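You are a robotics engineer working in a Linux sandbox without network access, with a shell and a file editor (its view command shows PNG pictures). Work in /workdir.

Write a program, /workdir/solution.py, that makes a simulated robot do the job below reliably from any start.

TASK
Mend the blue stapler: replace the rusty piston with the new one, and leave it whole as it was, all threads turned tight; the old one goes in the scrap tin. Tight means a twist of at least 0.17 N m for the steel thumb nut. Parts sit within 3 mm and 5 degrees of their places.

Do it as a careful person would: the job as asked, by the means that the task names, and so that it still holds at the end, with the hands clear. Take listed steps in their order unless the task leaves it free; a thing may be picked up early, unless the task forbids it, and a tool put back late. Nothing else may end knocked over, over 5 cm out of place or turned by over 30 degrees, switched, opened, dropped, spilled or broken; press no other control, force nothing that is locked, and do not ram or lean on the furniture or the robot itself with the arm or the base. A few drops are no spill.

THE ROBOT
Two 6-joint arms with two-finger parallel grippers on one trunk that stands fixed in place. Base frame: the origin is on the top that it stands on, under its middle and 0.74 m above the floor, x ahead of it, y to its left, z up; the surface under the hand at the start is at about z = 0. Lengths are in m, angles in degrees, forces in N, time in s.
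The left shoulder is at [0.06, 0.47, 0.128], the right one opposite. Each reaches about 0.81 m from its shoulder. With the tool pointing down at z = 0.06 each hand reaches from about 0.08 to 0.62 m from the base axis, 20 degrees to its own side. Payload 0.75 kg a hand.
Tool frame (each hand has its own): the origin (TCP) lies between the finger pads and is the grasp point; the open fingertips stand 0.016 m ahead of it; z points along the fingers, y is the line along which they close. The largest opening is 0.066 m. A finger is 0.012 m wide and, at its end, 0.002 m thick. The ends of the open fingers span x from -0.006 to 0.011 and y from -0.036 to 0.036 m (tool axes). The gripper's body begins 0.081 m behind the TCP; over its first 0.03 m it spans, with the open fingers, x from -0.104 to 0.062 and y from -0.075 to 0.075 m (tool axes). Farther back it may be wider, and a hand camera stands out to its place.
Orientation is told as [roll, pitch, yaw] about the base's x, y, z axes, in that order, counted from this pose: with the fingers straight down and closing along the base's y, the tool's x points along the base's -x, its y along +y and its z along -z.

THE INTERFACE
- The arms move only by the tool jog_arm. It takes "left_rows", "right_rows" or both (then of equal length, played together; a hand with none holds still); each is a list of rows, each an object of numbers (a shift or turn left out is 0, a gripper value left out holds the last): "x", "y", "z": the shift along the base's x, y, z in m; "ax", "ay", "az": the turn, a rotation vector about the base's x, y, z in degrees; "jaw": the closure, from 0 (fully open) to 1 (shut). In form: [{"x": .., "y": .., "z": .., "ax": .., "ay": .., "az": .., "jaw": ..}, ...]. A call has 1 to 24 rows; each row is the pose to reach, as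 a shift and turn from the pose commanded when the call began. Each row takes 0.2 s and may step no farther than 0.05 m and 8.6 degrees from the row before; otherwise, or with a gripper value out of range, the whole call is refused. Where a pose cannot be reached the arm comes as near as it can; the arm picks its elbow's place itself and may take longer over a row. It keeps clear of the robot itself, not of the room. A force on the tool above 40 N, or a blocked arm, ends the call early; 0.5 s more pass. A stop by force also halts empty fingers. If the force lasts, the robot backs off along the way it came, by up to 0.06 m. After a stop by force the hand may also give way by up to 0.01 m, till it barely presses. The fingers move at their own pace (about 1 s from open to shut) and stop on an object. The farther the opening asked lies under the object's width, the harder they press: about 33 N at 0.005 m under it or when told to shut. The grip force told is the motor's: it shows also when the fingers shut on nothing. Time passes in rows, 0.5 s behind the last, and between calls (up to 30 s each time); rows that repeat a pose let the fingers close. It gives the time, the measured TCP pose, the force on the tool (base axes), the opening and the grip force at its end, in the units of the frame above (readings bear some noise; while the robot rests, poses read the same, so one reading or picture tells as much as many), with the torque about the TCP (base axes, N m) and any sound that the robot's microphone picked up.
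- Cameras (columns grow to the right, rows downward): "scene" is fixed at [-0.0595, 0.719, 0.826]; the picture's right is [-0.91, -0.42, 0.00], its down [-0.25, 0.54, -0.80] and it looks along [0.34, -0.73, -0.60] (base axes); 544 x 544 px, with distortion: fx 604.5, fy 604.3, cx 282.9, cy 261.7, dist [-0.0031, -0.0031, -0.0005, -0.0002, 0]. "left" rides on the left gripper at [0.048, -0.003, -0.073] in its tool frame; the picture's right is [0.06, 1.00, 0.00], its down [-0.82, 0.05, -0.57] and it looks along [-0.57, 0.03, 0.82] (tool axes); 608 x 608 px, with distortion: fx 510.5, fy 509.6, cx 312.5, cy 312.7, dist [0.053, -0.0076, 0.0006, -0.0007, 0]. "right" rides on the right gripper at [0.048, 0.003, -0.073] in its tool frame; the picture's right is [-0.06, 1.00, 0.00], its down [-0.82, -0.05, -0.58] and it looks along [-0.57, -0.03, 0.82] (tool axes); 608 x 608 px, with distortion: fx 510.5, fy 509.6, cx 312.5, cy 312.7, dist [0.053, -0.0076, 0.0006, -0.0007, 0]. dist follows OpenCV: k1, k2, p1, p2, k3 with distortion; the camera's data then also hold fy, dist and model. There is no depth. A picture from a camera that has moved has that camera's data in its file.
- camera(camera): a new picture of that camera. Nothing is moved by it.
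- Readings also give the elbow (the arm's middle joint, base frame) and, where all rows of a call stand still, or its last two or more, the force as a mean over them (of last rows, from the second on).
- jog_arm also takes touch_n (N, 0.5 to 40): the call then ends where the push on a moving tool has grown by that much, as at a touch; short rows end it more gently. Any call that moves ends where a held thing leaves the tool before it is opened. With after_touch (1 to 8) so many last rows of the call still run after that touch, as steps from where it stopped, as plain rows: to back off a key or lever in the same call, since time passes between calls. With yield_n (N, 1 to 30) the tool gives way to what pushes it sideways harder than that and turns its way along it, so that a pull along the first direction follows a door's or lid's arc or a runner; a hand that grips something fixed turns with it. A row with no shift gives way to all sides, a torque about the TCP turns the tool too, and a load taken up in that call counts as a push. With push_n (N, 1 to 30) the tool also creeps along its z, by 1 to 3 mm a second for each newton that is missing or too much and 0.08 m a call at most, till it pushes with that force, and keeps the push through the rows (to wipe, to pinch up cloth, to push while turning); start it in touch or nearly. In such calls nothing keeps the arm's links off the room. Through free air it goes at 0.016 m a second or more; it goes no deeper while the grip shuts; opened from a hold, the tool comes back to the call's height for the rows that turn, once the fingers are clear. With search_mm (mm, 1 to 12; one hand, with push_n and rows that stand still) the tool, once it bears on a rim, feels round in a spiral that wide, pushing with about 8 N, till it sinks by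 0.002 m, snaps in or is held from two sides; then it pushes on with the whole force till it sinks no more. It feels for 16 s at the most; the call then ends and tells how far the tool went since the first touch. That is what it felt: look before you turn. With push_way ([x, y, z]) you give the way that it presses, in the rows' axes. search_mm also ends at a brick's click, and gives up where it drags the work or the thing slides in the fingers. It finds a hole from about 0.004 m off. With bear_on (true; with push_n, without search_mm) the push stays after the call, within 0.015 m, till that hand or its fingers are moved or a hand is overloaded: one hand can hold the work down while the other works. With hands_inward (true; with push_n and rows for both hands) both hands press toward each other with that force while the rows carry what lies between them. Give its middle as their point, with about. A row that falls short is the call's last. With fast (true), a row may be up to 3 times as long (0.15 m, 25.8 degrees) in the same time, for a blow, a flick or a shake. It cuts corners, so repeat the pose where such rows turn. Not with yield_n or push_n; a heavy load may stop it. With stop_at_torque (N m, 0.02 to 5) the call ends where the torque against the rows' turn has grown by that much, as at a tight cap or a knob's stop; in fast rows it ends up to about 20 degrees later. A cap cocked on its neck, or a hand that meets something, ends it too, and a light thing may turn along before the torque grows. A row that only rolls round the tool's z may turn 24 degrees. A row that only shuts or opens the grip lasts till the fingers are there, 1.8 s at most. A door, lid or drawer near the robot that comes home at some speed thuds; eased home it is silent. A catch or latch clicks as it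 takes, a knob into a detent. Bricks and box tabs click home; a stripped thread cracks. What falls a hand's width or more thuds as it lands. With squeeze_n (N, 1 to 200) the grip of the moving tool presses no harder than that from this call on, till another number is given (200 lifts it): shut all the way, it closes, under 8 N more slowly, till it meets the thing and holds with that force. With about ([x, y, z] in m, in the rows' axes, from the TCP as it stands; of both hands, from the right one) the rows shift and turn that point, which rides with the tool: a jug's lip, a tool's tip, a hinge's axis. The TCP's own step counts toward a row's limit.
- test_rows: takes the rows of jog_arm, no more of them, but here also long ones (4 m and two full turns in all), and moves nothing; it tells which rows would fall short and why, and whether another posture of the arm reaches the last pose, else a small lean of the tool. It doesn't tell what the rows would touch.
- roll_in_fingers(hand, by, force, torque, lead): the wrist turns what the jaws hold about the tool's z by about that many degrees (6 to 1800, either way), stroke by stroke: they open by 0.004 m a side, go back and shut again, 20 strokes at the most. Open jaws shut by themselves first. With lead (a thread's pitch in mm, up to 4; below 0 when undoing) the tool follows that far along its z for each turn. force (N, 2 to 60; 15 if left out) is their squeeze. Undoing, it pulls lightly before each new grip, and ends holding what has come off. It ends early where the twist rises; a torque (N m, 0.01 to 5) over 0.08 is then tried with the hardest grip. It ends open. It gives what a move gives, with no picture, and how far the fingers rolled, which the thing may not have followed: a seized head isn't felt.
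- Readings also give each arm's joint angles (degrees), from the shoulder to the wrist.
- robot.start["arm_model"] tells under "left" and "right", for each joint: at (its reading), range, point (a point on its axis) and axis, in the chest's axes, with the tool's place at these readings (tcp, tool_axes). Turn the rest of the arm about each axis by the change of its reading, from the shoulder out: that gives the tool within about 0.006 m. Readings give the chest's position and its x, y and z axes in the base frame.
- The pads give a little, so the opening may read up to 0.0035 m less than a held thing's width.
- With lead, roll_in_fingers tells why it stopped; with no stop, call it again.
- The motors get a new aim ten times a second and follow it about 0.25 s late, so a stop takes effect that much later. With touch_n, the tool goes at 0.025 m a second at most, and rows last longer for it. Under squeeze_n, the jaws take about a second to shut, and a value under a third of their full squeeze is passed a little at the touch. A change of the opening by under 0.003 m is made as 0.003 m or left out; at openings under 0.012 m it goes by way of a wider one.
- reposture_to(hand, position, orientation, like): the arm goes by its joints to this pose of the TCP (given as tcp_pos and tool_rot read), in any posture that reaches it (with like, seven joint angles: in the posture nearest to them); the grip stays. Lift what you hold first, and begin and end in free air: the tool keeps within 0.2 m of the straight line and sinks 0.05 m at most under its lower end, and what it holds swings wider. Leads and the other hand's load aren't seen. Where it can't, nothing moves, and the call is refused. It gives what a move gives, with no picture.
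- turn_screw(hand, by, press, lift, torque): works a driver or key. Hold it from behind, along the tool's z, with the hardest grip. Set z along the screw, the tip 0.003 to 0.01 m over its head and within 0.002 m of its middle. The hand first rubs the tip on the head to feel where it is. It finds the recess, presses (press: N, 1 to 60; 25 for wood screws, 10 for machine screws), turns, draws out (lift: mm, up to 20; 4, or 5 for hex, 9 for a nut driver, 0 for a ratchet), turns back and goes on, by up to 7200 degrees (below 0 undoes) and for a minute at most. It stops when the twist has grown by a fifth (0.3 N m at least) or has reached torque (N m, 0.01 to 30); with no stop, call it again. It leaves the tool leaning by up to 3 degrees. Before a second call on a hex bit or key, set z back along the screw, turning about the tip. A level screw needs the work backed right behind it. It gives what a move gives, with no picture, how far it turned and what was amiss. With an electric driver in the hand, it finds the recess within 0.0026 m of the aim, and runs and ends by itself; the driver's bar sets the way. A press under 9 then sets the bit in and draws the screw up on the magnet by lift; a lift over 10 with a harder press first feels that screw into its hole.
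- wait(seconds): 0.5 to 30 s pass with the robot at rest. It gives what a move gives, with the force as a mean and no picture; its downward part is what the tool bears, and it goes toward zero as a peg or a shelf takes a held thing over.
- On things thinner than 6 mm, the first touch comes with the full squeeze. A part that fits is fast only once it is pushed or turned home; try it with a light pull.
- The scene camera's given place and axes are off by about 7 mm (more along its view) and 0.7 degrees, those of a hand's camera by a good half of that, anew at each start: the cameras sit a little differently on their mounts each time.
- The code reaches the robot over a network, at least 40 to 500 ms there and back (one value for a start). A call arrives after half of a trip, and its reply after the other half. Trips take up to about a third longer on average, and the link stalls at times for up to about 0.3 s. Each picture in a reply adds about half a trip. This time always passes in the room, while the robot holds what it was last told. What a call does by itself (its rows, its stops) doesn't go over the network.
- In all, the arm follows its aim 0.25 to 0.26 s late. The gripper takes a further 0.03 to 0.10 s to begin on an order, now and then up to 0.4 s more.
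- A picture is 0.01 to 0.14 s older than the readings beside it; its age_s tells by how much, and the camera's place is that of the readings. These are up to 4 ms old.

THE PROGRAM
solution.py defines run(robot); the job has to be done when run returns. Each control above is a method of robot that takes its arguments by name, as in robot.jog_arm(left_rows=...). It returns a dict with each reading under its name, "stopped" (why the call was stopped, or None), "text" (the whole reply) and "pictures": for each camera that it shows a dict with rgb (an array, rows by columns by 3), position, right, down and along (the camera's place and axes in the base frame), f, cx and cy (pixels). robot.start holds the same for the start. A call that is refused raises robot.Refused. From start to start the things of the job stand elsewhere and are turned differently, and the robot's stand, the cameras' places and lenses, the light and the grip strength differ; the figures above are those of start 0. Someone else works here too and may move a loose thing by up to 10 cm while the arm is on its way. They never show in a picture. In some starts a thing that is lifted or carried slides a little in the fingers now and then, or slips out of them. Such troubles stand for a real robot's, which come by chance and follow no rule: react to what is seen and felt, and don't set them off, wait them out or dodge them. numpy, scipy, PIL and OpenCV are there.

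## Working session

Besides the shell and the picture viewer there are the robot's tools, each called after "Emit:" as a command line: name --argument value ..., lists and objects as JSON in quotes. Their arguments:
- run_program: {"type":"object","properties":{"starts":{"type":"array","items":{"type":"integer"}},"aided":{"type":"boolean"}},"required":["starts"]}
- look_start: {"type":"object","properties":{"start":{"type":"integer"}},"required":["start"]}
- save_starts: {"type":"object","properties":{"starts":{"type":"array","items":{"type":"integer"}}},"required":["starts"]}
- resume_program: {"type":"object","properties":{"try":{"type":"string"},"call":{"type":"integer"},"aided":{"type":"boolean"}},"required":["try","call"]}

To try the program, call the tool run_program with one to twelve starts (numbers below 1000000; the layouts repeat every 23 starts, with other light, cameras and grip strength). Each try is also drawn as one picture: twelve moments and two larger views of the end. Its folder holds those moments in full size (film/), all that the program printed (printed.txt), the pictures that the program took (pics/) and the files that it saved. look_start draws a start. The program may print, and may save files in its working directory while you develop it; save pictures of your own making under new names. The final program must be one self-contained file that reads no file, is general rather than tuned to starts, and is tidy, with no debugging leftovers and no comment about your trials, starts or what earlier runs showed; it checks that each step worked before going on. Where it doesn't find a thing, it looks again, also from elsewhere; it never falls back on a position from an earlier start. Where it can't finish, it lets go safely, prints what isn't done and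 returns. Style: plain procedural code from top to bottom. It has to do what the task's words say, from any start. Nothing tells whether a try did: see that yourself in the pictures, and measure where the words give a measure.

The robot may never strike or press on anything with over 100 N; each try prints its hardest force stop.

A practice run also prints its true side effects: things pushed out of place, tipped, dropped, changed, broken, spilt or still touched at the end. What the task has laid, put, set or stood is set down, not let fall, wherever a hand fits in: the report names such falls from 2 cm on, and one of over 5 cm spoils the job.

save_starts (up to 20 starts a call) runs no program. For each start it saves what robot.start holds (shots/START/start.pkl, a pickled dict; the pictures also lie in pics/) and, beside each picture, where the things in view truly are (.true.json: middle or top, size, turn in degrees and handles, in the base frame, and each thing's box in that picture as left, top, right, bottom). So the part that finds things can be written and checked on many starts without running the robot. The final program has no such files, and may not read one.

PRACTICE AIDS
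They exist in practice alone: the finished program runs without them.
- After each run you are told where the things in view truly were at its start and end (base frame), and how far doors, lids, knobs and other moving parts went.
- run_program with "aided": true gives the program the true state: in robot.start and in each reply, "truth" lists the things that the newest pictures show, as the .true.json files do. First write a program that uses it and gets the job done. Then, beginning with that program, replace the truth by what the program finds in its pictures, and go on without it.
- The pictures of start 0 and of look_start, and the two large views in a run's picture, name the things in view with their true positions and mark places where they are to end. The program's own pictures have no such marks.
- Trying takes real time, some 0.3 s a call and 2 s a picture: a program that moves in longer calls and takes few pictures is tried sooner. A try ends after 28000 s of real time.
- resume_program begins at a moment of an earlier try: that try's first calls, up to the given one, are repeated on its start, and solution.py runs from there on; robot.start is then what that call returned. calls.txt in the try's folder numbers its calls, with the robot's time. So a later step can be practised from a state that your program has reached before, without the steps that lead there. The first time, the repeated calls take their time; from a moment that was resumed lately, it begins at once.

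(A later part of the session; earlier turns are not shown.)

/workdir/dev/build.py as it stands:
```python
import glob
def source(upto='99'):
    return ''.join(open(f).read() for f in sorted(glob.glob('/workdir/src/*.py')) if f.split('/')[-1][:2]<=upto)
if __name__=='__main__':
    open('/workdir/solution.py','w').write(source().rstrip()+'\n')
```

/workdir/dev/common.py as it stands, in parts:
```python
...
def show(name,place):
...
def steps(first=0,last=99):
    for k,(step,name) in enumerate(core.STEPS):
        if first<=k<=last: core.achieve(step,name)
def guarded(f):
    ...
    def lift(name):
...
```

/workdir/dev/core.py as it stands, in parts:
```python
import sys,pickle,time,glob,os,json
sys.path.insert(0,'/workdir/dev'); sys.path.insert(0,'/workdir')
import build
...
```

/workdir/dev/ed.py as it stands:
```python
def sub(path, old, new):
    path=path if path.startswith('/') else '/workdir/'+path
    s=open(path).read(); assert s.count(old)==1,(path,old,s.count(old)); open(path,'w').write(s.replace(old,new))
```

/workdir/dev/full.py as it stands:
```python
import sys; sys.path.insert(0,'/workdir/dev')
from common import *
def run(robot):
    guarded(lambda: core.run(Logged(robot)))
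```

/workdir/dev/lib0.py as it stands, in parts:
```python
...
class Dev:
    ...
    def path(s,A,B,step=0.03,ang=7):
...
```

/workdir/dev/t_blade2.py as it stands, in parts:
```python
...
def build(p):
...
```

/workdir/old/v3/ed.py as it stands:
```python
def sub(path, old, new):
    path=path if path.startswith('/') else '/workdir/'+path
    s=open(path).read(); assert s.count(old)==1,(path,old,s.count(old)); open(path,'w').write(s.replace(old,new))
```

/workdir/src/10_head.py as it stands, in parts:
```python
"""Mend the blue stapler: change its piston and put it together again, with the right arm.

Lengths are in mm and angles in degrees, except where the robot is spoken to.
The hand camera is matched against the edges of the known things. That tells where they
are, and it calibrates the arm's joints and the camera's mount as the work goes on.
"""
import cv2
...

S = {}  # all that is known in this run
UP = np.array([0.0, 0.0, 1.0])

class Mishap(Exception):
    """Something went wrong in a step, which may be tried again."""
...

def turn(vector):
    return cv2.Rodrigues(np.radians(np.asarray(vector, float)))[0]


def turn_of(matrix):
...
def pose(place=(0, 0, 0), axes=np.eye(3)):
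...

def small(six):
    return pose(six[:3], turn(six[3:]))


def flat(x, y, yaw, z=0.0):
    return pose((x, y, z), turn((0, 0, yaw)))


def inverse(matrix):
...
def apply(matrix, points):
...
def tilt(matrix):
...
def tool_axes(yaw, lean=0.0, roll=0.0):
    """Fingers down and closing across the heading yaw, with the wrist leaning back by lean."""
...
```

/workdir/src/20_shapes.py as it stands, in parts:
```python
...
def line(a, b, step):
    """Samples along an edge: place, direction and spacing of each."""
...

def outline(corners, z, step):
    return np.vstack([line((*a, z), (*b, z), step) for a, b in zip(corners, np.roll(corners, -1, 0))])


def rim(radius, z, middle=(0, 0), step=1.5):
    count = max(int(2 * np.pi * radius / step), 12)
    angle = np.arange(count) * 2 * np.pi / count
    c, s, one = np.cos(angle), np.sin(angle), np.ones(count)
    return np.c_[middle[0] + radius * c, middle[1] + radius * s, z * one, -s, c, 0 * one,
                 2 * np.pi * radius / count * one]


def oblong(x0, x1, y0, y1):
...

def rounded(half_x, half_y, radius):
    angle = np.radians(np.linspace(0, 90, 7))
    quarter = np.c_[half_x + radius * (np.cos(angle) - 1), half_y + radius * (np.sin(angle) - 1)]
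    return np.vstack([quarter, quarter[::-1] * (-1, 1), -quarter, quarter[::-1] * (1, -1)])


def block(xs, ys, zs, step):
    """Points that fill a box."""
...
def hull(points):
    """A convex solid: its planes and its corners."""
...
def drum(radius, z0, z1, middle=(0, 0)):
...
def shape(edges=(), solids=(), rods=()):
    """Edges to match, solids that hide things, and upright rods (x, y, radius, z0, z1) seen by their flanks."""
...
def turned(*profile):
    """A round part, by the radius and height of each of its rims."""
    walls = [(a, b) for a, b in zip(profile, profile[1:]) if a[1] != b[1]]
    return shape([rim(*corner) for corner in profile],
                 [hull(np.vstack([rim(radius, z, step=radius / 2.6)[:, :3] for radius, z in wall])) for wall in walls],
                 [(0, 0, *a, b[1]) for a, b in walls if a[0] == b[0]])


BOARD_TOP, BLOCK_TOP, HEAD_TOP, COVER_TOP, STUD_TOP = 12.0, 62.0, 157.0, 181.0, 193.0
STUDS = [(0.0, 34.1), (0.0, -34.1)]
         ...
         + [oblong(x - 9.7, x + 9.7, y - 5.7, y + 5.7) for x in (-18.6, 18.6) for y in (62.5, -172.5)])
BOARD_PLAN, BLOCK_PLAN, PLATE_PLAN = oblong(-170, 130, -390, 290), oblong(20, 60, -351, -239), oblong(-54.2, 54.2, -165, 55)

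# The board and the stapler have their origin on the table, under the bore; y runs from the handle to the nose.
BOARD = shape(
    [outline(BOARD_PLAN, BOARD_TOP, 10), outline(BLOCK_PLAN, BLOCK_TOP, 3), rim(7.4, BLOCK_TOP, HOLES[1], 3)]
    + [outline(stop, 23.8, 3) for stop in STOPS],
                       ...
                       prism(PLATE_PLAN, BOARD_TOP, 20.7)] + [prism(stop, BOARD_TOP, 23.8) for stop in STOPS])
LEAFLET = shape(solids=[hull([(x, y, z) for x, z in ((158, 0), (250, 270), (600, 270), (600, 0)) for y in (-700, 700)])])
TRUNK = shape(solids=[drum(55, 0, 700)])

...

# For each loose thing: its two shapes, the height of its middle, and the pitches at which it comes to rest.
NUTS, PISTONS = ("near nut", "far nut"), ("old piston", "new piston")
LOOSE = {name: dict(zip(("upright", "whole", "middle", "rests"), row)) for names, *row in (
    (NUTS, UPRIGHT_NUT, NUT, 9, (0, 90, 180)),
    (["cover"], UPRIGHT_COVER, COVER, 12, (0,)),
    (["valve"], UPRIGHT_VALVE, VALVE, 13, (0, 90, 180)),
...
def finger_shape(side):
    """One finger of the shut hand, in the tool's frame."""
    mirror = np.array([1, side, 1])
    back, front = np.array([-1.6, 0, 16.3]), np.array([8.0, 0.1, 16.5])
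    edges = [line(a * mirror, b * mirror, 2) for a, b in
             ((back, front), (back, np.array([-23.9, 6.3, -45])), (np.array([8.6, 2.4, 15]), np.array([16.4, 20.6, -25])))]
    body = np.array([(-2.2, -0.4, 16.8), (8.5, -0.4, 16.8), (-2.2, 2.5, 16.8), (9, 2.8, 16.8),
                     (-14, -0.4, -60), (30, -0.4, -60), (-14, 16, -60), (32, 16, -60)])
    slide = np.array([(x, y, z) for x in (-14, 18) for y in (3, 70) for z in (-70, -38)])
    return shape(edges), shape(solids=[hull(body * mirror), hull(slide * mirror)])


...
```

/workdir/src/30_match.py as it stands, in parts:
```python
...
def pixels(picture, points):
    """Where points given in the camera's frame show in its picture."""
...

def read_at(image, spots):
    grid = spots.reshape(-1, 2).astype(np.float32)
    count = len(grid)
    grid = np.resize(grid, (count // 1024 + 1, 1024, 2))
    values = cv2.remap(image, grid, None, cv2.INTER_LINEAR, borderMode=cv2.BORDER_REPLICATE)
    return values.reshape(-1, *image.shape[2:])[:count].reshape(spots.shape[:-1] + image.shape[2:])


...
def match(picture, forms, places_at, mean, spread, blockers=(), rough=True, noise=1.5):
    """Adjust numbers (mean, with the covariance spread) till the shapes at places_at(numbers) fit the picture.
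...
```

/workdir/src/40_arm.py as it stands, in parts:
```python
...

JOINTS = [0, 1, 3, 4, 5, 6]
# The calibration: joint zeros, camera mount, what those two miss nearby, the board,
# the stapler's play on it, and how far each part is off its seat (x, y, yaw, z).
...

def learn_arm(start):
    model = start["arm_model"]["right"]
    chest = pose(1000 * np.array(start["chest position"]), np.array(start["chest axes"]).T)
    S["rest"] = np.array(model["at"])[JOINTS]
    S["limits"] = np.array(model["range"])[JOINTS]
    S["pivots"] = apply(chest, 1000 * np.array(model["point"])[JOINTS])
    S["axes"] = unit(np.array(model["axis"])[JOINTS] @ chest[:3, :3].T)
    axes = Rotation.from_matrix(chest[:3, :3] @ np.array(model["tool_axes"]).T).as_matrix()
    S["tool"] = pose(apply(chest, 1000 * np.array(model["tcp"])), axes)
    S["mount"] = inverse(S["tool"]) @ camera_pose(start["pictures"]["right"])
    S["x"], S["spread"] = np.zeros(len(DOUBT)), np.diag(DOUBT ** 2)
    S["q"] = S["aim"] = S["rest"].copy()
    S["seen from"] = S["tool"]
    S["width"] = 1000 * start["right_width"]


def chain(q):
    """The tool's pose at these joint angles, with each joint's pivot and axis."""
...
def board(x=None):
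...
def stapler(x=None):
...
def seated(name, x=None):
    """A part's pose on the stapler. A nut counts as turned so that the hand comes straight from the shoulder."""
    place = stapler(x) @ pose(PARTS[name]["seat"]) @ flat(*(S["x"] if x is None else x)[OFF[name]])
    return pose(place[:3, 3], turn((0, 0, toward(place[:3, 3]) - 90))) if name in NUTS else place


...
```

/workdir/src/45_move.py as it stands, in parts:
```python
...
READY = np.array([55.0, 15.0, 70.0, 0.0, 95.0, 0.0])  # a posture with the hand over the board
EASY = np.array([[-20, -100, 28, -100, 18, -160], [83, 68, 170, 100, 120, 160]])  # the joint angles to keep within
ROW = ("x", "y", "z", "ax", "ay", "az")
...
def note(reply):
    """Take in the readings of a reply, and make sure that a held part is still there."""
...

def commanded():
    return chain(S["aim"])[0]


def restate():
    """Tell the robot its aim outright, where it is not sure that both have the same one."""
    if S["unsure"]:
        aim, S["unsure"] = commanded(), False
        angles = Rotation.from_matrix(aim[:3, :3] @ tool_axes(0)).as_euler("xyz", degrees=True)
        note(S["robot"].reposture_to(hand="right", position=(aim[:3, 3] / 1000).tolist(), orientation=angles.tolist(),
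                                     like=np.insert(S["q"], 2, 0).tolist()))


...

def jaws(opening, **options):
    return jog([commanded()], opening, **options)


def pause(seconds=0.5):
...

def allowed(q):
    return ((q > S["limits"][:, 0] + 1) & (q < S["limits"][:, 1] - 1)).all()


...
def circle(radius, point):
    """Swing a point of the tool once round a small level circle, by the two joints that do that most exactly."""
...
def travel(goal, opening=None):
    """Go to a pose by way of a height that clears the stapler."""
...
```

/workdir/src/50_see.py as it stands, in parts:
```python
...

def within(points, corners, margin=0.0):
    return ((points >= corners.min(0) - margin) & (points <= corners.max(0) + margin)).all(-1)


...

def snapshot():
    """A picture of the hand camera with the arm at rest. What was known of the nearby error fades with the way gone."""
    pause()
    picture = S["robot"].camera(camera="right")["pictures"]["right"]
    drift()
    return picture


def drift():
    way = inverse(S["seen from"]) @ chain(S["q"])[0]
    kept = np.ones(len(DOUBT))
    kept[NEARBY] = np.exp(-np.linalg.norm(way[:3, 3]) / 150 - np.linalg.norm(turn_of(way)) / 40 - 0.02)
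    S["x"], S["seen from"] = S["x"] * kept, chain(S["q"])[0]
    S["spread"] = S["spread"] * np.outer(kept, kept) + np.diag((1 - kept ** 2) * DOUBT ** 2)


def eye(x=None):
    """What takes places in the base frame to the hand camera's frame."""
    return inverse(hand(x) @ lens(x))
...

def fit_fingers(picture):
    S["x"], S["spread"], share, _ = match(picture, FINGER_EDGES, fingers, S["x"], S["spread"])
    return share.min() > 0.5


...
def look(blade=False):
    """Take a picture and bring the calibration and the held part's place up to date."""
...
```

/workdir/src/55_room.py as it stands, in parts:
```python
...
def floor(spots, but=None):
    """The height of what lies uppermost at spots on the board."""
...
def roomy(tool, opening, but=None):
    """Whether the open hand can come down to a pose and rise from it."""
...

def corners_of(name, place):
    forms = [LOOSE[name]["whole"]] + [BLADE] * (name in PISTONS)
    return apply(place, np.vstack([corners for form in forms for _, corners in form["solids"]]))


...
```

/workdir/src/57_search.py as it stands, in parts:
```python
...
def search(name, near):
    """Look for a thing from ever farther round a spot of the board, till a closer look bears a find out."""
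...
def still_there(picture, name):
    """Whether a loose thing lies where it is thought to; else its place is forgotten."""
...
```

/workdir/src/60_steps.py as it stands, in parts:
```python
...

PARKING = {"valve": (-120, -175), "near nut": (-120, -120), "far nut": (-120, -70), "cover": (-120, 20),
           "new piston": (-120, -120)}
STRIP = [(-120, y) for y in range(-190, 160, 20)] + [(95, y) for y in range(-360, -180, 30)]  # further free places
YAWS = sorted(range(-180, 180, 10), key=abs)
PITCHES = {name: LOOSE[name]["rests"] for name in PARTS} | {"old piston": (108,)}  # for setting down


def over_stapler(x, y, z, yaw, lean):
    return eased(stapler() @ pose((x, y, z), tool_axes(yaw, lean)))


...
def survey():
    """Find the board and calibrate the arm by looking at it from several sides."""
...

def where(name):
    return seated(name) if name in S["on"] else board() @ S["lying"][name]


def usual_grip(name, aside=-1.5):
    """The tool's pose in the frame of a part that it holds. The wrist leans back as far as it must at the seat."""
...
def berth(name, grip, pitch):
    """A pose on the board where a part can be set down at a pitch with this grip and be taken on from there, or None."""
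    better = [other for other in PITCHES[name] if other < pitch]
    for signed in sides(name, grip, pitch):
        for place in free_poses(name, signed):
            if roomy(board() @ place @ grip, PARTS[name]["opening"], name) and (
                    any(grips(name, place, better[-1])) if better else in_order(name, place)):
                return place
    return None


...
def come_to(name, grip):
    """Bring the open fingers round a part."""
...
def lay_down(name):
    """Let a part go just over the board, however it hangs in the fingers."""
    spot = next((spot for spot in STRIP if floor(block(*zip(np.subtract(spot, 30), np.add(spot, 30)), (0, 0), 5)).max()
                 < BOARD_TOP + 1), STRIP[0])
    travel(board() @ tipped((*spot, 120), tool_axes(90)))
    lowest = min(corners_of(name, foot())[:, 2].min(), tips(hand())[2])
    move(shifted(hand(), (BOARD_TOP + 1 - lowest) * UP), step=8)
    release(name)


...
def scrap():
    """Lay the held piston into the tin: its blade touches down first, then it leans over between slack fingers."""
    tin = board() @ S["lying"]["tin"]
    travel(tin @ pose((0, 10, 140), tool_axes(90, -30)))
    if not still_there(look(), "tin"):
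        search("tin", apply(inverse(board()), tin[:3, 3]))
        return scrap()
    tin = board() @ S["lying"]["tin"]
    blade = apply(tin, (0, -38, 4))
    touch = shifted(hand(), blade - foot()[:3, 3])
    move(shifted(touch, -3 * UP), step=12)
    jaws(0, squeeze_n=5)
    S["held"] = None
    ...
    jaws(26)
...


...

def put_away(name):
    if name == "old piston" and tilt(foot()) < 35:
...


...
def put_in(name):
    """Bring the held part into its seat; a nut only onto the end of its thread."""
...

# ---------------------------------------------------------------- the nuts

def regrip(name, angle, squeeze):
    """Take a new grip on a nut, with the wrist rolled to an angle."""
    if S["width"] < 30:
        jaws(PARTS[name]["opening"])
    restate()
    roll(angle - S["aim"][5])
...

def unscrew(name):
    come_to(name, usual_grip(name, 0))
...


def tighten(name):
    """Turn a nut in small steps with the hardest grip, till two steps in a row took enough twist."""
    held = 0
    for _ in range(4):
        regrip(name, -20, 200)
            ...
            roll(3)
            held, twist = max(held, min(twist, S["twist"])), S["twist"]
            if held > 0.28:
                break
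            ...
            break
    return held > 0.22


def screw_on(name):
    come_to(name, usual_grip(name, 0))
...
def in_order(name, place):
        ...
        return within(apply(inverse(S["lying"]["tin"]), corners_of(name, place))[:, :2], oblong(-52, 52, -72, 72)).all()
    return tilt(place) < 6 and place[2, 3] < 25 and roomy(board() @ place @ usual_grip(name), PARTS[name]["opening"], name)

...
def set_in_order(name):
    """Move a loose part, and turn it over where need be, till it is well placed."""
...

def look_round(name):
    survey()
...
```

```bash
cd /workdir/dev; python3 - <<'E'
from ed import sub
H,SH,M,A,MV,SE,RO,SR,ST=['src/%s.py'%n for n in '10_head 20_shapes 30_match 40_arm 45_move 50_see 55_room 57_search 60_steps'.split()]
def doc(path,head,text): sub(path,head+'\n',head+'\n    """'+text+'"""\n')
sub(H,'''"""Mend the blue stapler: change its piston and put it together again, with the right arm.

Lengths are in mm and angles in degrees, except where the robot is spoken to.
The hand camera is matched against the edges of the known things. That tells where they
are, and it calibrates the arm's joints and the camera's mount as the work goes on.
"""''','''"""Mend the blue stapler with the right arm.

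The thumb nuts, the cover and the valve come off and are set down on the board, the rusty piston goes into the tin,
the new one into the bore, and the rest goes back on. The steps are listed at the end of the file.

The pictures of the hand camera are matched against the edges of the known things. That tells where they are,
and it calibrates the arm's joints and the camera's mount as the work goes on.
Lengths are in mm and angles in degrees, except where the robot is spoken to. Poses are 4 x 4 matrices.
"""''')
sub(H,'S = {}  # all that is known in this run\n','''# All that is known in this run. Of the arm: the joint readings "q" and their "aim", the jaws' "width", the "twist"
# on the tool, and the calibration "x" with its "spread". Of the parts: those "on" the stapler, the one "held" with
# its pose "in hand", and the poses on the board of those "lying" about.
S = {}
''')
doc(H,'def turn(vector):','The rotation matrix of a rotation vector.')
doc(H,'def small(six):','A pose from a shift and a rotation vector.')
doc(H,'def flat(x, y, yaw, z=0.0):','An upright pose.')
doc(SH,'def outline(corners, z, step):','Edge samples round a level polygon.')
doc(SH,'def rim(radius, z, middle=(0, 0), step=1.5):','Edge samples round a level circle.')
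doc(SH,'def rounded(half_x, half_y, radius):','The corners of an oblong with round ends.')
sub(SH,'''    return shape([rim(*corner) for corner in profile],
                 [hull(np.vstack([rim(radius, z, step=radius / 2.6)[:, :3] for radius, z in wall])) for wall in walls],
''','''    solids = [hull(np.vstack([rim(radius, z, step=radius / 2.6)[:, :3] for radius, z in wall])) for wall in walls]
    return shape([rim(*corner) for corner in profile], solids,
''')
sub(SH,'''shape([rim(*corner) for corner in profile], solids,
                 [(0, 0, *a, b[1]) for a, b in walls if a[0] == b[0]])''','''shape([rim(*corner) for corner in profile], solids, [(0, 0, *a, b[1]) for a, b in walls if a[0] == b[0]])''')
sub(SH,'BOARD_PLAN, BLOCK_PLAN, PLATE_PLAN = oblong(-170, 130, -390, 290), oblong(20, 60, -351, -239), oblong(-54.2, 54.2, -165, 55)',
 'BOARD_PLAN = oblong(-170, 130, -390, 290)\nBLOCK_PLAN = oblong(20, 60, -351, -239)\nPLATE_PLAN = oblong(-54.2, 54.2, -165, 55)')
sub(SH,'''
# The board and the stapler have their origin on the table, under the bore; y runs from the handle to the nose.
BOARD''','''
BOARD''')
sub(SH,'BOARD_TOP, BLOCK_TOP, HEAD_TOP, COVER_TOP, STUD_TOP =','''# The board and the stapler have their origin on the table, under the bore; y runs from the handle to the nose.
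# The stapler's plate is clamped between the stops, and the new piston stands in a hole of the block.
BOARD_TOP, BLOCK_TOP, HEAD_TOP, COVER_TOP, STUD_TOP =''')
sub(SH,'''LEAFLET = shape(solids=[hull([(x, y, z) for x, z in ((158, 0), (250, 270), (600, 270), (600, 0)) for y in (-700, 700)])])
TRUNK = shape(solids=[drum(55, 0, 700)])''','''
# The hand keeps out of the room behind the board, where the leaflet leans, and off the robot's trunk.
LEAFLET = shape(solids=[hull([(x, y, z) for x, z in ((158, 0), (250, 270), (600, 270), (600, 0))
                              for y in (-700, 700)])])
TRUNK = shape(solids=[drum(55, 0, 700)])''')
sub(SH,'# For each loose thing: its two shapes, the height of its middle, and the pitches at which it comes to rest.\nNUTS, PISTONS = ("near nut", "far nut"), ("old piston", "new piston")\n',
 'NUTS, PISTONS = ("near nut", "far nut"), ("old piston", "new piston")\n\n# For each loose thing: its two shapes, the height of the middle of its grip, and the pitches at which it can rest.\n')
sub(SH,'''    edges = [line(a * mirror, b * mirror, 2) for a, b in
             ((back, front), (back, np.array([-23.9, 6.3, -45])), (np.array([8.6, 2.4, 15]), np.array([16.4, 20.6, -25])))]''','''    edges = [line(a * mirror, b * mirror, 2)
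             for a, b in ((back, front), (back, (-23.9, 6.3, -45)), ((8.6, 2.4, 15), (16.4, 20.6, -25)))]''')
sub(SH,'back, front = np.array([-1.6, 0, 16.3]), np.array([8.0, 0.1, 16.5])','back, front = (-1.6, 0, 16.3), (8.0, 0.1, 16.5)')
sub(SH,'"""One finger of the shut hand, in the tool\'s frame."""','"""The edges and the body of one finger of the shut hand, in the tool\'s frame."""')
doc(M,'def read_at(image, spots):',"An image's values at spots between its pixels.")
doc(A,'def learn_arm(start):',"Take in the right arm's geometry and its first readings.")
sub(A,'''    """A part's pose on the stapler. A nut counts as turned so that the hand comes straight from the shoulder."""''','''    """A part's pose on the stapler. A nut counts as turned so that the hand comes straight from the shoulder."""''')
sub(A,'JOINTS = [0, 1, 3, 4, 5, 6]\n','JOINTS = [0, 1, 3, 4, 5, 6]  # the readings that belong to the six joints\n\n')
doc(MV,'def commanded():','The pose that the robot has been told, as its motors read it.')
doc(MV,'def jaws(opening, **options):','Move the fingers alone.')
doc(MV,'def allowed(q):',"Whether angles lie within the joints' ranges.")
sub(MV,'EASY = np.array([[-20, -100, 28, -100, 18, -160], [83, 68, 170, 100, 120, 160]])  # the joint angles to keep within','EASY = np.array([[-20, -100, 28, -100, 18, -160], [83, 68, 170, 100, 120, 160]])  # the angles to keep within')
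sub(SE,'''def within(points, corners, margin=0.0):
''','''def within(points, corners, margin=0.0):
    """Whether points lie in an oblong."""
''')
sub(SE,'''    """A picture of the hand camera with the arm at rest. What was known of the nearby error fades with the way gone."""
    pause()
    picture = S["robot"].camera(camera="right")["pictures"]["right"]
    drift()
    return picture


def drift():
    way = inverse(S["seen from"]) @ chain(S["q"])[0]
    kept = np.ones(len(DOUBT))
    kept[NEARBY] = np.exp(-np.linalg.norm(way[:3, 3]) / 150 - np.linalg.norm(turn_of(way)) / 40 - 0.02)
    S["x"], S["seen from"] = S["x"] * kept, chain(S["q"])[0]
    S["spread"] = S["spread"] * np.outer(kept, kept) + np.diag((1 - kept ** 2) * DOUBT ** 2)
''','''    """A picture of the hand camera with the arm at rest."""
    pause()
    picture = S["robot"].camera(camera="right")["pictures"]["right"]
    drift()
    return picture
''')
sub(SE,'def snapshot():','''def drift():
    """Let what was known of the arm's nearby error fade with the way gone since the last picture."""
    way = inverse(S["seen from"]) @ chain(S["q"])[0]
    kept = np.ones(len(DOUBT))
    kept[NEARBY] = np.exp(-np.linalg.norm(way[:3, 3]) / 150 - np.linalg.norm(turn_of(way)) / 40 - 0.02)
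    S["x"], S["seen from"] = S["x"] * kept, chain(S["q"])[0]
    S["spread"] = S["spread"] * np.outer(kept, kept) + np.diag((1 - kept ** 2) * DOUBT ** 2)


def snapshot():''')
sub(SE,'''def fit_fingers(picture):
    S["x"], S["spread"], share, _ = match(picture, FINGER_EDGES, fingers, S["x"], S["spread"])
    return share.min() > 0.5
''','''def fit_fingers(picture):
    """Find out how the camera sits on its mount, by where the fingers show."""
    S["x"], S["spread"], _, _ = match(picture, FINGER_EDGES, fingers, S["x"], S["spread"])
''')
doc(RO,'def corners_of(name, place):','The corners of a loose thing at a pose.')
doc(ST,'def over_stapler(x, y, z, yaw, lean):',"A pose of the tool, given in the stapler's frame.")
doc(ST,'def where(name):',"A part's pose in the base frame.")
sub(ST,'''PARKING = {"valve"''','''# Where parts are set down on the board, which other places may be free, and at which yaws and pitches they may lie.
PARKING = {"valve"''')
sub(ST,' for y in range(-360, -180, 30)]  # further free places',' for y in range(-360, -180, 30)]')
sub(ST,'{"old piston": (108,)}  # for setting down','{"old piston": (108,)}')
sub(ST,'''    """A pose on the board where a part can be set down at a pitch with this grip and be taken on from there, or None."""''','''    """A pose on the board where this grip can set a part down at a pitch, to be taken on from there; or None."""''')
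sub(ST,'''    spot = next((spot for spot in STRIP if floor(block(*zip(np.subtract(spot, 30), np.add(spot, 30)), (0, 0), 5)).max()
                 < BOARD_TOP + 1), STRIP[0])
''','''    patch = block((-30, 30), (-30, 30), (0, 0), 5)
    spot = next((spot for spot in STRIP if floor(patch + (*spot, 0)).max() < BOARD_TOP + 1), STRIP[0])
''')
sub(ST,'''    tin = board() @ S["lying"]["tin"]
    travel(tin @ pose((0, 10, 140), tool_axes(90, -30)))
    if not still_there(look(), "tin"):
        search("tin", apply(inverse(board()), tin[:3, 3]))
        return scrap()
    tin = board() @ S["lying"]["tin"]
''','''    last_seen = S["lying"]["tin"]
    travel(where("tin") @ pose((0, 10, 140), tool_axes(90, -30)))
    if not still_there(look(), "tin"):
        S["lying"]["tin"] = last_seen
        search("tin", last_seen[:3, 3])
        raise Mishap("the tin is not where it was")
    tin = where("tin")
''')
sub(ST,'''"""A part's pose in the base frame."""''','''"""A thing's pose in the base frame."""''')
doc(ST,'def put_away(name):','Put the held part where it is kept.')
doc(ST,'def unscrew(name):','Turn a nut off its thread, and leave the open fingers round it.')
doc(ST,'def screw_on(name):','Turn a nut down and tight. One that stays high is taken off again.')
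sub(ST,'''    """Turn a nut in small steps with the hardest grip, till two steps in a row took enough twist."""
    held = 0''','''    """Turn a nut in small steps with the hardest grip, till two steps in a row took a firm twist. Tells if it is tight."""
    held = 0''')
sub(ST,'''    """Turn a nut in small steps with the hardest grip, till two steps in a row took a firm twist. Tells if it is tight."""''','''    """Turn a nut on with the hardest grip till two small steps in a row take a firm twist; tells if it is tight."""''')
s=open('/workdir/'+ST).read().replace('held > 0.28','borne > FIRM').replace('held > 0.22','borne > TIGHT').replace('    held = 0\n','    borne = 0\n').replace('held, twist = max(held, min','borne, twist = max(borne, min'); open('/workdir/'+ST,'w').write(s)
sub(ST,'''# ---------------------------------------------------------------- the nuts

''','''# ---------------------------------------------------------------- the nuts

TIGHT = 0.22  # N m as read: the 0.17 that a nut needs, and the wrist's own friction
FIRM = 0.28  # N m as read: the twist to aim for


''')
sub(ST,'''    return tilt(place) < 6 and place[2, 3] < 25 and roomy(board() @ place @ usual_grip(name), PARTS[name]["opening"], name)''','''    return (tilt(place) < 6 and place[2, 3] < 25
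            and roomy(board() @ place @ usual_grip(name), PARTS[name]["opening"], name))''')
s=open('/workdir/'+ST).read(); i=s.index('def look_round(name):')
s=s[:i]+'''def look_round():
    """Find the stapler, the tin and the new piston."""
    survey()
    for name in "tin", "new piston":
        search(name, np.r_[BLOCK_PLAN.mean(0), 0] - (60, 0, 0))


def take_off(name):
    """Take a part off the stapler and see it well placed."""
    set_in_order(name)
    if name in S["on"]:
        if name in NUTS:
            unscrew(name)
        else:
            come_to(name, usual_grip(name))
        lift(name)
        put_away(name)
        set_in_order(name)


def put_on(name):
    """Bring a part into its seat on the stapler, and turn a nut tight."""
    set_in_order(name)
    if name not in S["on"]:
        come_to(name, usual_grip(name))
        lift(name)
        put_in(name)
    if name in NUTS:
        screw_on(name)


def let_go():
    """Empty the hand: a held part is put away, anything else is let go where it is."""
    if S["held"]:
        put_away(S["held"])
    else:
        restate()
        jaws(min(max(S["width"] + 12, 24), 66))


def withdraw():
    """Bring the empty hand back to where it began."""
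    if S["held"]:
        lay_down(S["held"])
    let_go()
    travel(S["tool"], 66)


def achieve(step, *names):
    """Do a step, and after a mishap take it up again from the state that things are in. Tells whether it is done."""
    for attempt in range(8):
        try:
            if attempt:
                let_go()
            step(*names)
            return True
        except (Mishap, S["robot"].Refused) as mishap:
            print(f"Mishap: {mishap}.")
        except Unfinished as reason:
            print(f"Giving up: {reason}.")
            break
    return False


STEPS = [("find the stapler, the tin and the new piston", look_round),
         ("unscrew the near nut", take_off, "near nut"),
         ("unscrew the far nut", take_off, "far nut"),
         ("take off the cover", take_off, "cover"),
         ("take out the valve", take_off, "valve"),
         ("put the old piston in the tin", take_off, "old piston"),
         ("put in the new piston", put_on, "new piston"),
         ("put back the valve", put_on, "valve"),
         ("put back the cover", put_on, "cover"),
         ("screw the far nut tight", put_on, "far nut"),
         ("screw the near nut tight", put_on, "near nut")]


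def run(robot):
    """Go through the steps. A failed one ends the work, unless only the old piston has missed the tin."""
    S.update({"robot": robot, "on": ["old piston", "valve", "cover", *NUTS], "held": None, "lying": {},
              "give": GIVE, "unsure": True})
    learn_arm(robot.start)
    undone, going = [], True
    for words, step, *names in STEPS:
        if not (going and achieve(step, *names)):
            undone.append(words)
            going = going and names == ["old piston"] and "old piston" not in S["on"] and not S["held"]
    if not achieve(withdraw):
        undone.append("take the hand away")
    print("Not done: " + "; ".join(undone) + "." if undone else "The stapler is mended.")
'''
open('/workdir/'+ST,'w').write(s)
sub('dev/common.py','''    for k,(step,name) in enumerate(core.STEPS):
        if first<=k<=last: core.achieve(step,name)''','''    for k,(_,*step) in enumerate(core.STEPS):
        if first<=k<=last: core.achieve(*step)''')
E
cd ..; python3 - <<'E'
import sys; sys.path.insert(0,'dev'); import build
src=build.source(); print([(i+1,len(l)) for i,l in enumerate(src.split('\n')) if len(l)>120])
import core, numpy as np
old={}; import glob; exec(''.join(open(f).read() for f in sorted(glob.glob('old/v5_src/*.py'))),old)
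print(np.allclose(old['FINGER_EDGES'][0]['edges'],core.FINGER_EDGES[0]['edges']), np.allclose(old['NUT']['solids'][1][1],core.NUT['solids'][1][1]), old['NUT']['rods']==core.NUT['rods'])
E
grep -n "fit_fingers" dev/*.py | head
```

```text
[(595, 121)]
True True True
dev/t_cal.py:12:    if i<2: print('fingers',fit_fingers(p),S['x'][MOUNT],np.sqrt(np.diag(S['spread']))[MOUNT])
```

```bash
cd /workdir; python3 dev/build.py; sed -n 595p solution.py; python3 - <<'E'
import sys; sys.path.insert(0,'dev')
from ed import sub
sub('src/45_move.py','''        note(S["robot"].reposture_to(hand="right", position=(aim[:3, 3] / 1000).tolist(), orientation=angles.tolist(),
                                     like=np.insert(S["q"], 2, 0).tolist()))''','''        note(S["robot"].reposture_to(hand="right", position=(aim[:3, 3] / 1000).tolist(),
                                     orientation=angles.tolist(), like=np.insert(S["q"], 2, 0).tolist()))''')
E
python3 dev/build.py; awk 'length>120{print NR": "$0}' solution.py
```

```text
    return [pose(start[:3, 3] + shift * k / count, turn(about * k / count) @ start[:3, :3]) for k in range(1, count + 1)]
595:     return [pose(start[:3, 3] + shift * k / count, turn(about * k / count) @ start[:3, :3]) for k in range(1, count + 1)]
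```

```bash
cd /workdir; python3 - <<'E'
import sys; sys.path.insert(0,'dev')
from ed import sub
sub('src/45_move.py','''    return [pose(start[:3, 3] + shift * k / count, turn(about * k / count) @ start[:3, :3]) for k in range(1, count + 1)]''','''    shares = np.arange(1, count + 1) / count
    return [pose(start[:3, 3] + shift * share, turn(about * share) @ start[:3, :3]) for share in shares]''')
E
python3 dev/build.py; awk 'length>120{print NR": "$0}' solution.py; cp dev/full.py solution.py
```

```text
(no output)
```

Emit:
run_program --starts '[200,201,202,203,204,205,206,207,208,209,210,211]' --aided true

```text
start 200: the program ran to its end; ended at 936 s after 579 calls; force stops 0; side effects: none; picture: runs/037_start200/film.png
truly, at the start (base frame, m): new piston middle [0.36, -0.289, 0.062], turned -90.0 degrees; stapler head cover middle [0.32, -0.03, 0.169], turned -90.0 degrees; steel thumb nut middle [0.32, 0.004, 0.188], turned -90.0 degrees; steel thumb nut middle [0.32, -0.064, 0.188], turned -90.0 degrees; scrap tin top [0.225, -0.315, 0.016], turned -90.0 degrees; clamped air stapler middle [0.32, -0.099, 0.103], turned -90.0 degrees; scrap tin middle [0.225, -0.315, 0.025], turned -90.0 degrees; service board middle [0.3, -0.08, 0.031], turned -90.0 degrees; seat foam middle [0.48, 0.6, 0.032]; bare seat pad middle [0.48, 0.6, 0.008], turned -94.0 degrees; stapler leaflet middle [0.568, -0.08, 0.133], turned -91.0 degrees
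truly, at the end (base frame, m): stapler head cover middle [0.32, -0.03, 0.169], turned -90.0 degrees; steel thumb nut middle [0.32, 0.004, 0.188], turned 82.0 degrees; steel thumb nut middle [0.32, -0.064, 0.188], turned 23.0 degrees; rusty piston middle [0.225, -0.303, 0.034], turned 67.0 degrees; scrap tin top [0.225, -0.315, 0.016], turned -90.0 degrees; clamped air stapler middle [0.32, -0.099, 0.103], turned -90.0 degrees; scrap tin middle [0.225, -0.315, 0.025], turned -90.0 degrees; seat foam middle [0.48, 0.6, 0.032]; service board middle [0.3, -0.08, 0.031], turned -90.0 degrees; bare seat pad middle [0.48, 0.6, 0.008], turned -94.0 degrees; stapler leaflet middle [0.568, -0.08, 0.133], turned -91.0 degrees
#234 Mishap: the old piston slipped out of the fingers.
#579 The stapler is mended.

start 201: the program ran to its end; ended at 1442 s after 832 calls; force stops 0; side effects: none; picture: runs/037_start201/film.png
truly, at the start (base frame, m): new piston middle [0.41, -0.289, 0.062], turned -90.0 degrees; stapler head cover middle [0.37, -0.03, 0.169], turned -90.0 degrees; steel thumb nut middle [0.37, 0.004, 0.188], turned -90.0 degrees; steel thumb nut middle [0.37, -0.064, 0.188], turned -90.0 degrees; scrap tin top [0.275, -0.315, 0.016], turned -90.0 degrees; clamped air stapler middle [0.37, -0.099, 0.103], turned -90.0 degrees; scrap tin middle [0.275, -0.315, 0.025], turned -90.0 degrees; service board middle [0.35, -0.08, 0.031], turned -90.0 degrees; seat foam middle [0.53, 0.6, 0.032]; bare seat pad middle [0.53, 0.6, 0.008], turned -94.0 degrees
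truly, at the end (base frame, m): stapler head cover middle [0.368, -0.029, 0.169], turned -90.0 degrees; steel thumb nut middle [0.369, 0.005, 0.188], turned 87.0 degrees; steel thumb nut middle [0.369, -0.063, 0.188], turned 44.0 degrees; rusty piston middle [0.275, -0.304, 0.034], turned 57.0 degrees; scrap tin top [0.275, -0.315, 0.016], turned -90.0 degrees; clamped air stapler middle [0.369, -0.098, 0.103], turned -90.0 degrees; scrap tin middle [0.275, -0.315, 0.025], turned -90.0 degrees; service board middle [0.35, -0.08, 0.031], turned -90.0 degrees; seat foam middle [0.53, 0.6, 0.032]; bare seat pad middle [0.53, 0.6, 0.008], turned -94.0 degrees
#601 Mishap: the far nut did not come along.
#832 The stapler is mended.

start 202: the program ran to its end; ended at 950 s after 572 calls; force stops 0; side effects: none; picture: runs/037_start202/film.png
truly, at the start (base frame, m): new piston middle [0.36, -0.289, 0.062], turned -90.0 degrees; stapler head cover middle [0.32, -0.03, 0.169], turned -90.0 degrees; steel thumb nut middle [0.32, 0.004, 0.188], turned -90.0 degrees; steel thumb nut middle [0.32, -0.064, 0.188], turned -90.0 degrees; scrap tin top [0.225, -0.315, 0.016], turned -90.0 degrees; scrap tin middle [0.225, -0.315, 0.025], turned -90.0 degrees; clamped air stapler middle [0.32, -0.099, 0.103], turned -90.0 degrees; seat foam middle [0.48, 0.6, 0.032]; service board middle [0.3, -0.08, 0.031], turned -90.0 degrees; bare seat pad middle [0.48, 0.6, 0.008], turned -94.0 degrees; staple strip middle [0.565, -0.349, 0.009], turned -96.0 degrees; staple strip middle [0.522, -0.46, 0.005], turned -84.0 degrees; staple box middle [0.562, -0.374, 0.014], turned -98.0 degrees; staple strip middle [0.566, -0.375, 0.009], turned -99.0 degrees
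truly, at the end (base frame, m): stapler head cover middle [0.32, -0.032, 0.169], turned -90.0 degrees; steel thumb nut middle [0.319, 0.003, 0.188], turned 48.0 degrees; steel thumb nut middle [0.319, -0.065, 0.188], turned -18.0 degrees; rusty piston middle [0.225, -0.305, 0.034], turned 121.0 degrees; scrap tin top [0.225, -0.315, 0.016], turned -90.0 degrees; scrap tin middle [0.225, -0.315, 0.025], turned -90.0 degrees; clamped air stapler middle [0.319, -0.1, 0.103], turned -90.0 degrees; seat foam middle [0.48, 0.6, 0.032]; bare seat pad middle [0.48, 0.6, 0.008], turned -94.0 degrees; service board middle [0.3, -0.08, 0.031], turned -90.0 degrees
#572 The stapler is mended.

start 203: the program ran to its end; ended at 1085 s after 598 calls; force stops 0; side effects: none; picture: runs/037_start203/film.png
truly, at the start (base frame, m): new piston middle [0.36, -0.289, 0.062], turned -90.0 degrees; stapler head cover middle [0.32, -0.03, 0.169], turned -90.0 degrees; steel thumb nut middle [0.32, 0.004, 0.188], turned -90.0 degrees; steel thumb nut middle [0.32, -0.064, 0.188], turned -90.0 degrees; scrap tin top [0.225, -0.315, 0.016], turned -90.0 degrees; clamped air stapler middle [0.32, -0.099, 0.103], turned -90.0 degrees; scrap tin middle [0.225, -0.315, 0.025], turned -90.0 degrees; service board middle [0.3, -0.08, 0.031], turned -90.0 degrees; seat foam middle [0.48, 0.6, 0.032]; bare seat pad middle [0.48, 0.6, 0.008], turned -94.0 degrees
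truly, at the end (base frame, m): stapler head cover middle [0.319, -0.031, 0.169], turned -89.0 degrees; steel thumb nut middle [0.318, 0.003, 0.188], turned 50.0 degrees; steel thumb nut middle [0.319, -0.065, 0.188], turned 29.0 degrees; rusty piston middle [0.225, -0.304, 0.034], turned 55.0 degrees; scrap tin top [0.225, -0.315, 0.016], turned -90.0 degrees; clamped air stapler middle [0.319, -0.1, 0.103], turned -90.0 degrees; scrap tin middle [0.225, -0.315, 0.025], turned -90.0 degrees; service board middle [0.3, -0.08, 0.031], turned -90.0 degrees; seat foam middle [0.48, 0.6, 0.032]; bare seat pad middle [0.48, 0.6, 0.008], turned -94.0 degrees
#598 The stapler is mended.

start 204: the program ran to its end; ended at 904 s after 601 calls; force stops 0; side effects: none; picture: runs/037_start204/film.png
truly, at the start (base frame, m): new piston middle [0.36, -0.289, 0.062], turned -90.0 degrees; stapler head cover middle [0.32, -0.03, 0.169], turned -90.0 degrees; steel thumb nut middle [0.32, 0.004, 0.188], turned -90.0 degrees; steel thumb nut middle [0.32, -0.064, 0.188], turned -90.0 degrees; scrap tin top [0.225, -0.315, 0.016], turned -90.0 degrees; scrap tin middle [0.225, -0.315, 0.025], turned -90.0 degrees; seat foam middle [0.48, 0.6, 0.032]; clamped air stapler middle [0.32, -0.099, 0.103], turned -90.0 degrees; bare seat pad middle [0.48, 0.6, 0.008], turned -94.0 degrees; service board middle [0.3, -0.08, 0.031], turned -90.0 degrees
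truly, at the end (base frame, m): stapler head cover middle [0.32, -0.032, 0.169], turned -90.0 degrees; steel thumb nut middle [0.319, 0.003, 0.188], turned 46.0 degrees; steel thumb nut middle [0.319, -0.065, 0.188], turned -11.0 degrees; rusty piston middle [0.224, -0.305, 0.034], turned 59.0 degrees; scrap tin top [0.225, -0.315, 0.016], turned -90.0 degrees; scrap tin middle [0.225, -0.315, 0.025], turned -90.0 degrees; seat foam middle [0.48, 0.6, 0.032]; clamped air stapler middle [0.319, -0.1, 0.103], turned -90.0 degrees; bare seat pad middle [0.48, 0.6, 0.008], turned -94.0 degrees; service board middle [0.3, -0.08, 0.031], turned -90.0 degrees
#293 Mishap: the valve is not where it was.
#601 The stapler is mended.

start 205: the program ran to its end; ended at 821 s after 558 calls; force stops 0; side effects: none; picture: runs/037_start205/film.png
truly, at the start (base frame, m): new piston middle [0.36, -0.289, 0.062], turned -90.0 degrees; stapler head cover middle [0.32, -0.03, 0.169], turned -90.0 degrees; steel thumb nut middle [0.32, 0.004, 0.188], turned -90.0 degrees; steel thumb nut middle [0.32, -0.064, 0.188], turned -90.0 degrees; scrap tin top [0.225, -0.315, 0.016], turned -90.0 degrees; clamped air stapler middle [0.32, -0.099, 0.103], turned -90.0 degrees; scrap tin middle [0.225, -0.315, 0.025], turned -90.0 degrees; service board middle [0.3, -0.08, 0.031], turned -90.0 degrees; seat foam middle [0.48, 0.6, 0.032]; bare seat pad middle [0.48, 0.6, 0.008], turned -94.0 degrees; stapler leaflet middle [0.608, -0.086, 0.133], turned -92.0 degrees
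truly, at the end (base frame, m): stapler head cover middle [0.32, -0.03, 0.169], turned -90.0 degrees; steel thumb nut middle [0.319, 0.004, 0.188], turned 52.0 degrees; steel thumb nut middle [0.319, -0.064, 0.188], turned 29.0 degrees; rusty piston middle [0.224, -0.304, 0.034], turned 131.0 degrees; scrap tin top [0.225, -0.315, 0.016], turned -90.0 degrees; clamped air stapler middle [0.319, -0.099, 0.103], turned -90.0 degrees; scrap tin middle [0.225, -0.315, 0.025], turned -90.0 degrees; service board middle [0.3, -0.08, 0.031], turned -90.0 degrees; seat foam middle [0.48, 0.6, 0.032]; bare seat pad middle [0.48, 0.6, 0.008], turned -94.0 degrees; stapler leaflet middle [0.608, -0.086, 0.133], turned -92.0 degrees
#558 The stapler is mended.

start 206: the program ran to its end; ended at 1203 s after 681 calls; force stops 0; side effects: none; picture: runs/037_start206/film.png
truly, at the start (base frame, m): new piston middle [0.36, -0.289, 0.062], turned -90.0 degrees; stapler head cover middle [0.32, -0.03, 0.169], turned -90.0 degrees; steel thumb nut middle [0.32, 0.004, 0.188], turned -90.0 degrees; steel thumb nut middle [0.32, -0.064, 0.188], turned -90.0 degrees; scrap tin top [0.225, -0.315, 0.016], turned -90.0 degrees; clamped air stapler middle [0.32, -0.099, 0.103], turned -90.0 degrees; scrap tin middle [0.225, -0.315, 0.025], turned -90.0 degrees; service board middle [0.3, -0.08, 0.031], turned -90.0 degrees; seat foam middle [0.48, 0.6, 0.032]; bare seat pad middle [0.48, 0.6, 0.008], turned -94.0 degrees; stapler leaflet middle [0.568, -0.094, 0.133], turned -91.0 degrees
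truly, at the end (base frame, m): stapler head cover middle [0.321, -0.028, 0.169], turned -91.0 degrees; steel thumb nut middle [0.322, 0.006, 0.188], turned 16.0 degrees; steel thumb nut middle [0.321, -0.062, 0.188], turned 44.0 degrees; rusty piston middle [0.226, -0.303, 0.034], turned 122.0 degrees; scrap tin top [0.225, -0.314, 0.016], turned -90.0 degrees; clamped air stapler middle [0.32, -0.097, 0.103], turned -91.0 degrees; scrap tin middle [0.225, -0.314, 0.025], turned -90.0 degrees; service board middle [0.301, -0.079, 0.031], turned -90.0 degrees; seat foam middle [0.48, 0.6, 0.032]; bare seat pad middle [0.48, 0.6, 0.008], turned -94.0 degrees; stapler leaflet middle [0.568, -0.094, 0.133], turned -91.0 degrees
#170 Mishap: the far nut slipped out of the fingers.
#312 Mishap: the old piston slipped out of the fingers.
#431 Mishap: the cover slipped out of the fingers.
#681 The stapler is mended.

start 207: the program ran to its end; ended at 920 s after 580 calls; force stops 0; side effects: none; picture: runs/037_start207/film.png
truly, at the start (base frame, m): new piston middle [0.36, -0.289, 0.062], turned -90.0 degrees; stapler head cover middle [0.32, -0.03, 0.169], turned -90.0 degrees; steel thumb nut middle [0.32, 0.004, 0.188], turned -90.0 degrees; steel thumb nut middle [0.32, -0.064, 0.188], turned -90.0 degrees; scrap tin top [0.225, -0.315, 0.016], turned -90.0 degrees; clamped air stapler middle [0.32, -0.099, 0.103], turned -90.0 degrees; seat foam middle [0.48, 0.6, 0.032]; scrap tin middle [0.225, -0.315, 0.025], turned -90.0 degrees; bare seat pad middle [0.48, 0.6, 0.008], turned -94.0 degrees; service board middle [0.3, -0.08, 0.031], turned -90.0 degrees; stapler leaflet middle [0.581, -0.11, 0.133], turned -95.0 degrees;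 pliers middle [0.571, 0.305, 0.008], turned -2.0 degrees
truly, at the end (base frame, m): stapler head cover middle [0.32, -0.03, 0.169], turned -90.0 degrees; steel thumb nut middle [0.32, 0.004, 0.188], turned 61.0 degrees; steel thumb nut middle [0.32, -0.064, 0.188], turned -26.0 degrees; rusty piston middle [0.223, -0.305, 0.034], turned 64.0 degrees; scrap tin top [0.225, -0.315, 0.016], turned -90.0 degrees; clamped air stapler middle [0.32, -0.099, 0.103], turned -90.0 degrees; seat foam middle [0.48, 0.6, 0.032]; scrap tin middle [0.225, -0.315, 0.025], turned -90.0 degrees; bare seat pad middle [0.48, 0.6, 0.008], turned -94.0 degrees; service board middle [0.3, -0.08, 0.031], turned -90.0 degrees; pliers middle [0.571, 0.305, 0.008], turned -2.0 degrees; stapler leaflet middle [0.581, -0.11, 0.133], turned -95.0 degrees
#580 The stapler is mended.

start 208: the program ran to its end; ended at 1123 s after 647 calls; force stops 0; side effects: none; picture: runs/037_start208/film.png
truly, at the start (base frame, m): new piston middle [0.36, -0.289, 0.062], turned -90.0 degrees; stapler head cover middle [0.32, -0.03, 0.169], turned -90.0 degrees; steel thumb nut middle [0.32, 0.004, 0.188], turned -90.0 degrees; steel thumb nut middle [0.32, -0.064, 0.188], turned -90.0 degrees; scrap tin top [0.225, -0.315, 0.016], turned -90.0 degrees; scrap tin middle [0.225, -0.315, 0.025], turned -90.0 degrees; clamped air stapler middle [0.32, -0.099, 0.103], turned -90.0 degrees; seat foam middle [0.48, 0.6, 0.032]; service board middle [0.3, -0.08, 0.031], turned -90.0 degrees; bare seat pad middle [0.48, 0.6, 0.008], turned -94.0 degrees; stapler leaflet middle [0.578, -0.093, 0.133], turned -87.0 degrees
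truly, at the end (base frame, m): stapler head cover middle [0.319, -0.03, 0.169], turned -90.0 degrees; steel thumb nut middle [0.318, 0.003, 0.188], turned 62.0 degrees; steel thumb nut middle [0.319, -0.065, 0.188], turned 180.0 degrees; rusty piston middle [0.224, -0.304, 0.034], turned 70.0 degrees; scrap tin top [0.225, -0.315, 0.016], turned -90.0 degrees; scrap tin middle [0.225, -0.315, 0.025], turned -90.0 degrees; clamped air stapler middle [0.319, -0.1, 0.103], turned -90.0 degrees; seat foam middle [0.48, 0.6, 0.032]; service board middle [0.3, -0.08, 0.031], turned -90.0 degrees; bare seat pad middle [0.48, 0.6, 0.008], turned -94.0 degrees; stapler leaflet middle [0.578, -0.093, 0.133], turned -87.0 degrees
#91 Mishap: the near nut slipped out of the fingers.
#647 The stapler is mended.

start 209: the program ran to its end; ended at 952 s after 609 calls; force stops 0; side effects: none; picture: runs/037_start209/film.png
truly, at the start (base frame, m): new piston middle [0.36, -0.289, 0.062], turned -90.0 degrees; stapler head cover middle [0.32, -0.03, 0.169], turned -90.0 degrees; steel thumb nut middle [0.32, 0.004, 0.188], turned -90.0 degrees; steel thumb nut middle [0.32, -0.064, 0.188], turned -90.0 degrees; scrap tin top [0.225, -0.315, 0.016], turned -90.0 degrees; clamped air stapler middle [0.32, -0.099, 0.103], turned -90.0 degrees; scrap tin middle [0.225, -0.315, 0.025], turned -90.0 degrees; service board middle [0.3, -0.08, 0.031], turned -90.0 degrees; seat foam middle [0.48, 0.6, 0.032]; bare seat pad middle [0.48, 0.6, 0.008], turned -94.0 degrees; stapler leaflet middle [0.589, -0.113, 0.133], turned -89.0 degrees
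truly, at the end (base frame, m): stapler head cover middle [0.32, -0.029, 0.169], turned -90.0 degrees; steel thumb nut middle [0.32, 0.004, 0.188], turned 62.0 degrees; steel thumb nut middle [0.32, -0.064, 0.188], turned -36.0 degrees; rusty piston middle [0.224, -0.304, 0.034], turned 43.0 degrees; scrap tin top [0.225, -0.315, 0.016], turned -90.0 degrees; clamped air stapler middle [0.32, -0.099, 0.103], turned -90.0 degrees; scrap tin middle [0.225, -0.315, 0.025], turned -90.0 degrees; service board middle [0.3, -0.08, 0.031], turned -90.0 degrees; seat foam middle [0.48, 0.6, 0.032]; bare seat pad middle [0.48, 0.6, 0.008], turned -94.0 degrees; stapler leaflet middle [0.589, -0.113, 0.133], turned -89.0 degrees
#477 Mishap: the near nut is not where it was.
#609 The stapler is mended.

start 210: the program ran to its end; ended at 868 s after 557 calls; force stops 0; side effects: none; picture: runs/037_start210/film.png
truly, at the start (base frame, m): new piston middle [0.36, -0.289, 0.062], turned -90.0 degrees; stapler head cover middle [0.32, -0.03, 0.169], turned -90.0 degrees; steel thumb nut middle [0.32, 0.004, 0.188], turned -90.0 degrees; steel thumb nut middle [0.32, -0.064, 0.188], turned -90.0 degrees; scrap tin top [0.225, -0.315, 0.016], turned -90.0 degrees; clamped air stapler middle [0.32, -0.099, 0.103], turned -90.0 degrees; scrap tin middle [0.225, -0.315, 0.025], turned -90.0 degrees; service board middle [0.3, -0.08, 0.031], turned -90.0 degrees; seat foam middle [0.48, 0.6, 0.032]; bare seat pad middle [0.48, 0.6, 0.008], turned -94.0 degrees
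truly, at the end (base frame, m): stapler head cover middle [0.32, -0.031, 0.169], turned -89.0 degrees; steel thumb nut middle [0.319, 0.004, 0.188], turned 67.0 degrees; steel thumb nut middle [0.319, -0.064, 0.188], turned 46.0 degrees; rusty piston middle [0.224, -0.305, 0.034], turned 124.0 degrees; scrap tin top [0.225, -0.315, 0.016], turned -90.0 degrees; clamped air stapler middle [0.319, -0.099, 0.103], turned -90.0 degrees; scrap tin middle [0.225, -0.315, 0.025], turned -90.0 degrees; seat foam middle [0.48, 0.6, 0.032]; service board middle [0.3, -0.08, 0.031], turned -90.0 degrees; bare seat pad middle [0.48, 0.6, 0.008], turned -94.0 degrees
#557 The stapler is mended.

start 211: the program ran to its end; ended at 853 s after 582 calls; force stops 0; side effects: none; picture: runs/037_start211/film.png
truly, at the start (base frame, m): new piston middle [0.36, -0.289, 0.062], turned -90.0 degrees; stapler head cover middle [0.32, -0.03, 0.169], turned -90.0 degrees; steel thumb nut middle [0.32, 0.004, 0.188], turned -90.0 degrees; steel thumb nut middle [0.32, -0.064, 0.188], turned -90.0 degrees; scrap tin top [0.225, -0.315, 0.016], turned -90.0 degrees; clamped air stapler middle [0.32, -0.099, 0.103], turned -90.0 degrees; scrap tin middle [0.225, -0.315, 0.025], turned -90.0 degrees; service board middle [0.3, -0.08, 0.031], turned -90.0 degrees; seat foam middle [0.48, 0.6, 0.032]; bare seat pad middle [0.48, 0.6, 0.008], turned -94.0 degrees; stapler leaflet middle [0.593, -0.089, 0.133], turned -92.0 degrees
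truly, at the end (base frame, m): stapler head cover middle [0.32, -0.032, 0.169], turned -90.0 degrees; steel thumb nut middle [0.318, 0.003, 0.188], turned 80.0 degrees; steel thumb nut middle [0.319, -0.065, 0.188], turned 48.0 degrees; rusty piston middle [0.226, -0.306, 0.034], turned 57.0 degrees; scrap tin top [0.225, -0.315, 0.016], turned -90.0 degrees; clamped air stapler middle [0.319, -0.1, 0.103], turned -90.0 degrees; scrap tin middle [0.225, -0.315, 0.025], turned -90.0 degrees; service board middle [0.3, -0.08, 0.031], turned -90.0 degrees; seat foam middle [0.48, 0.6, 0.032]; bare seat pad middle [0.48, 0.6, 0.008], turned -94.0 degrees; stapler leaflet middle [0.593, -0.089, 0.133], turned -92.0 degrees
#582 The stapler is mended.
```

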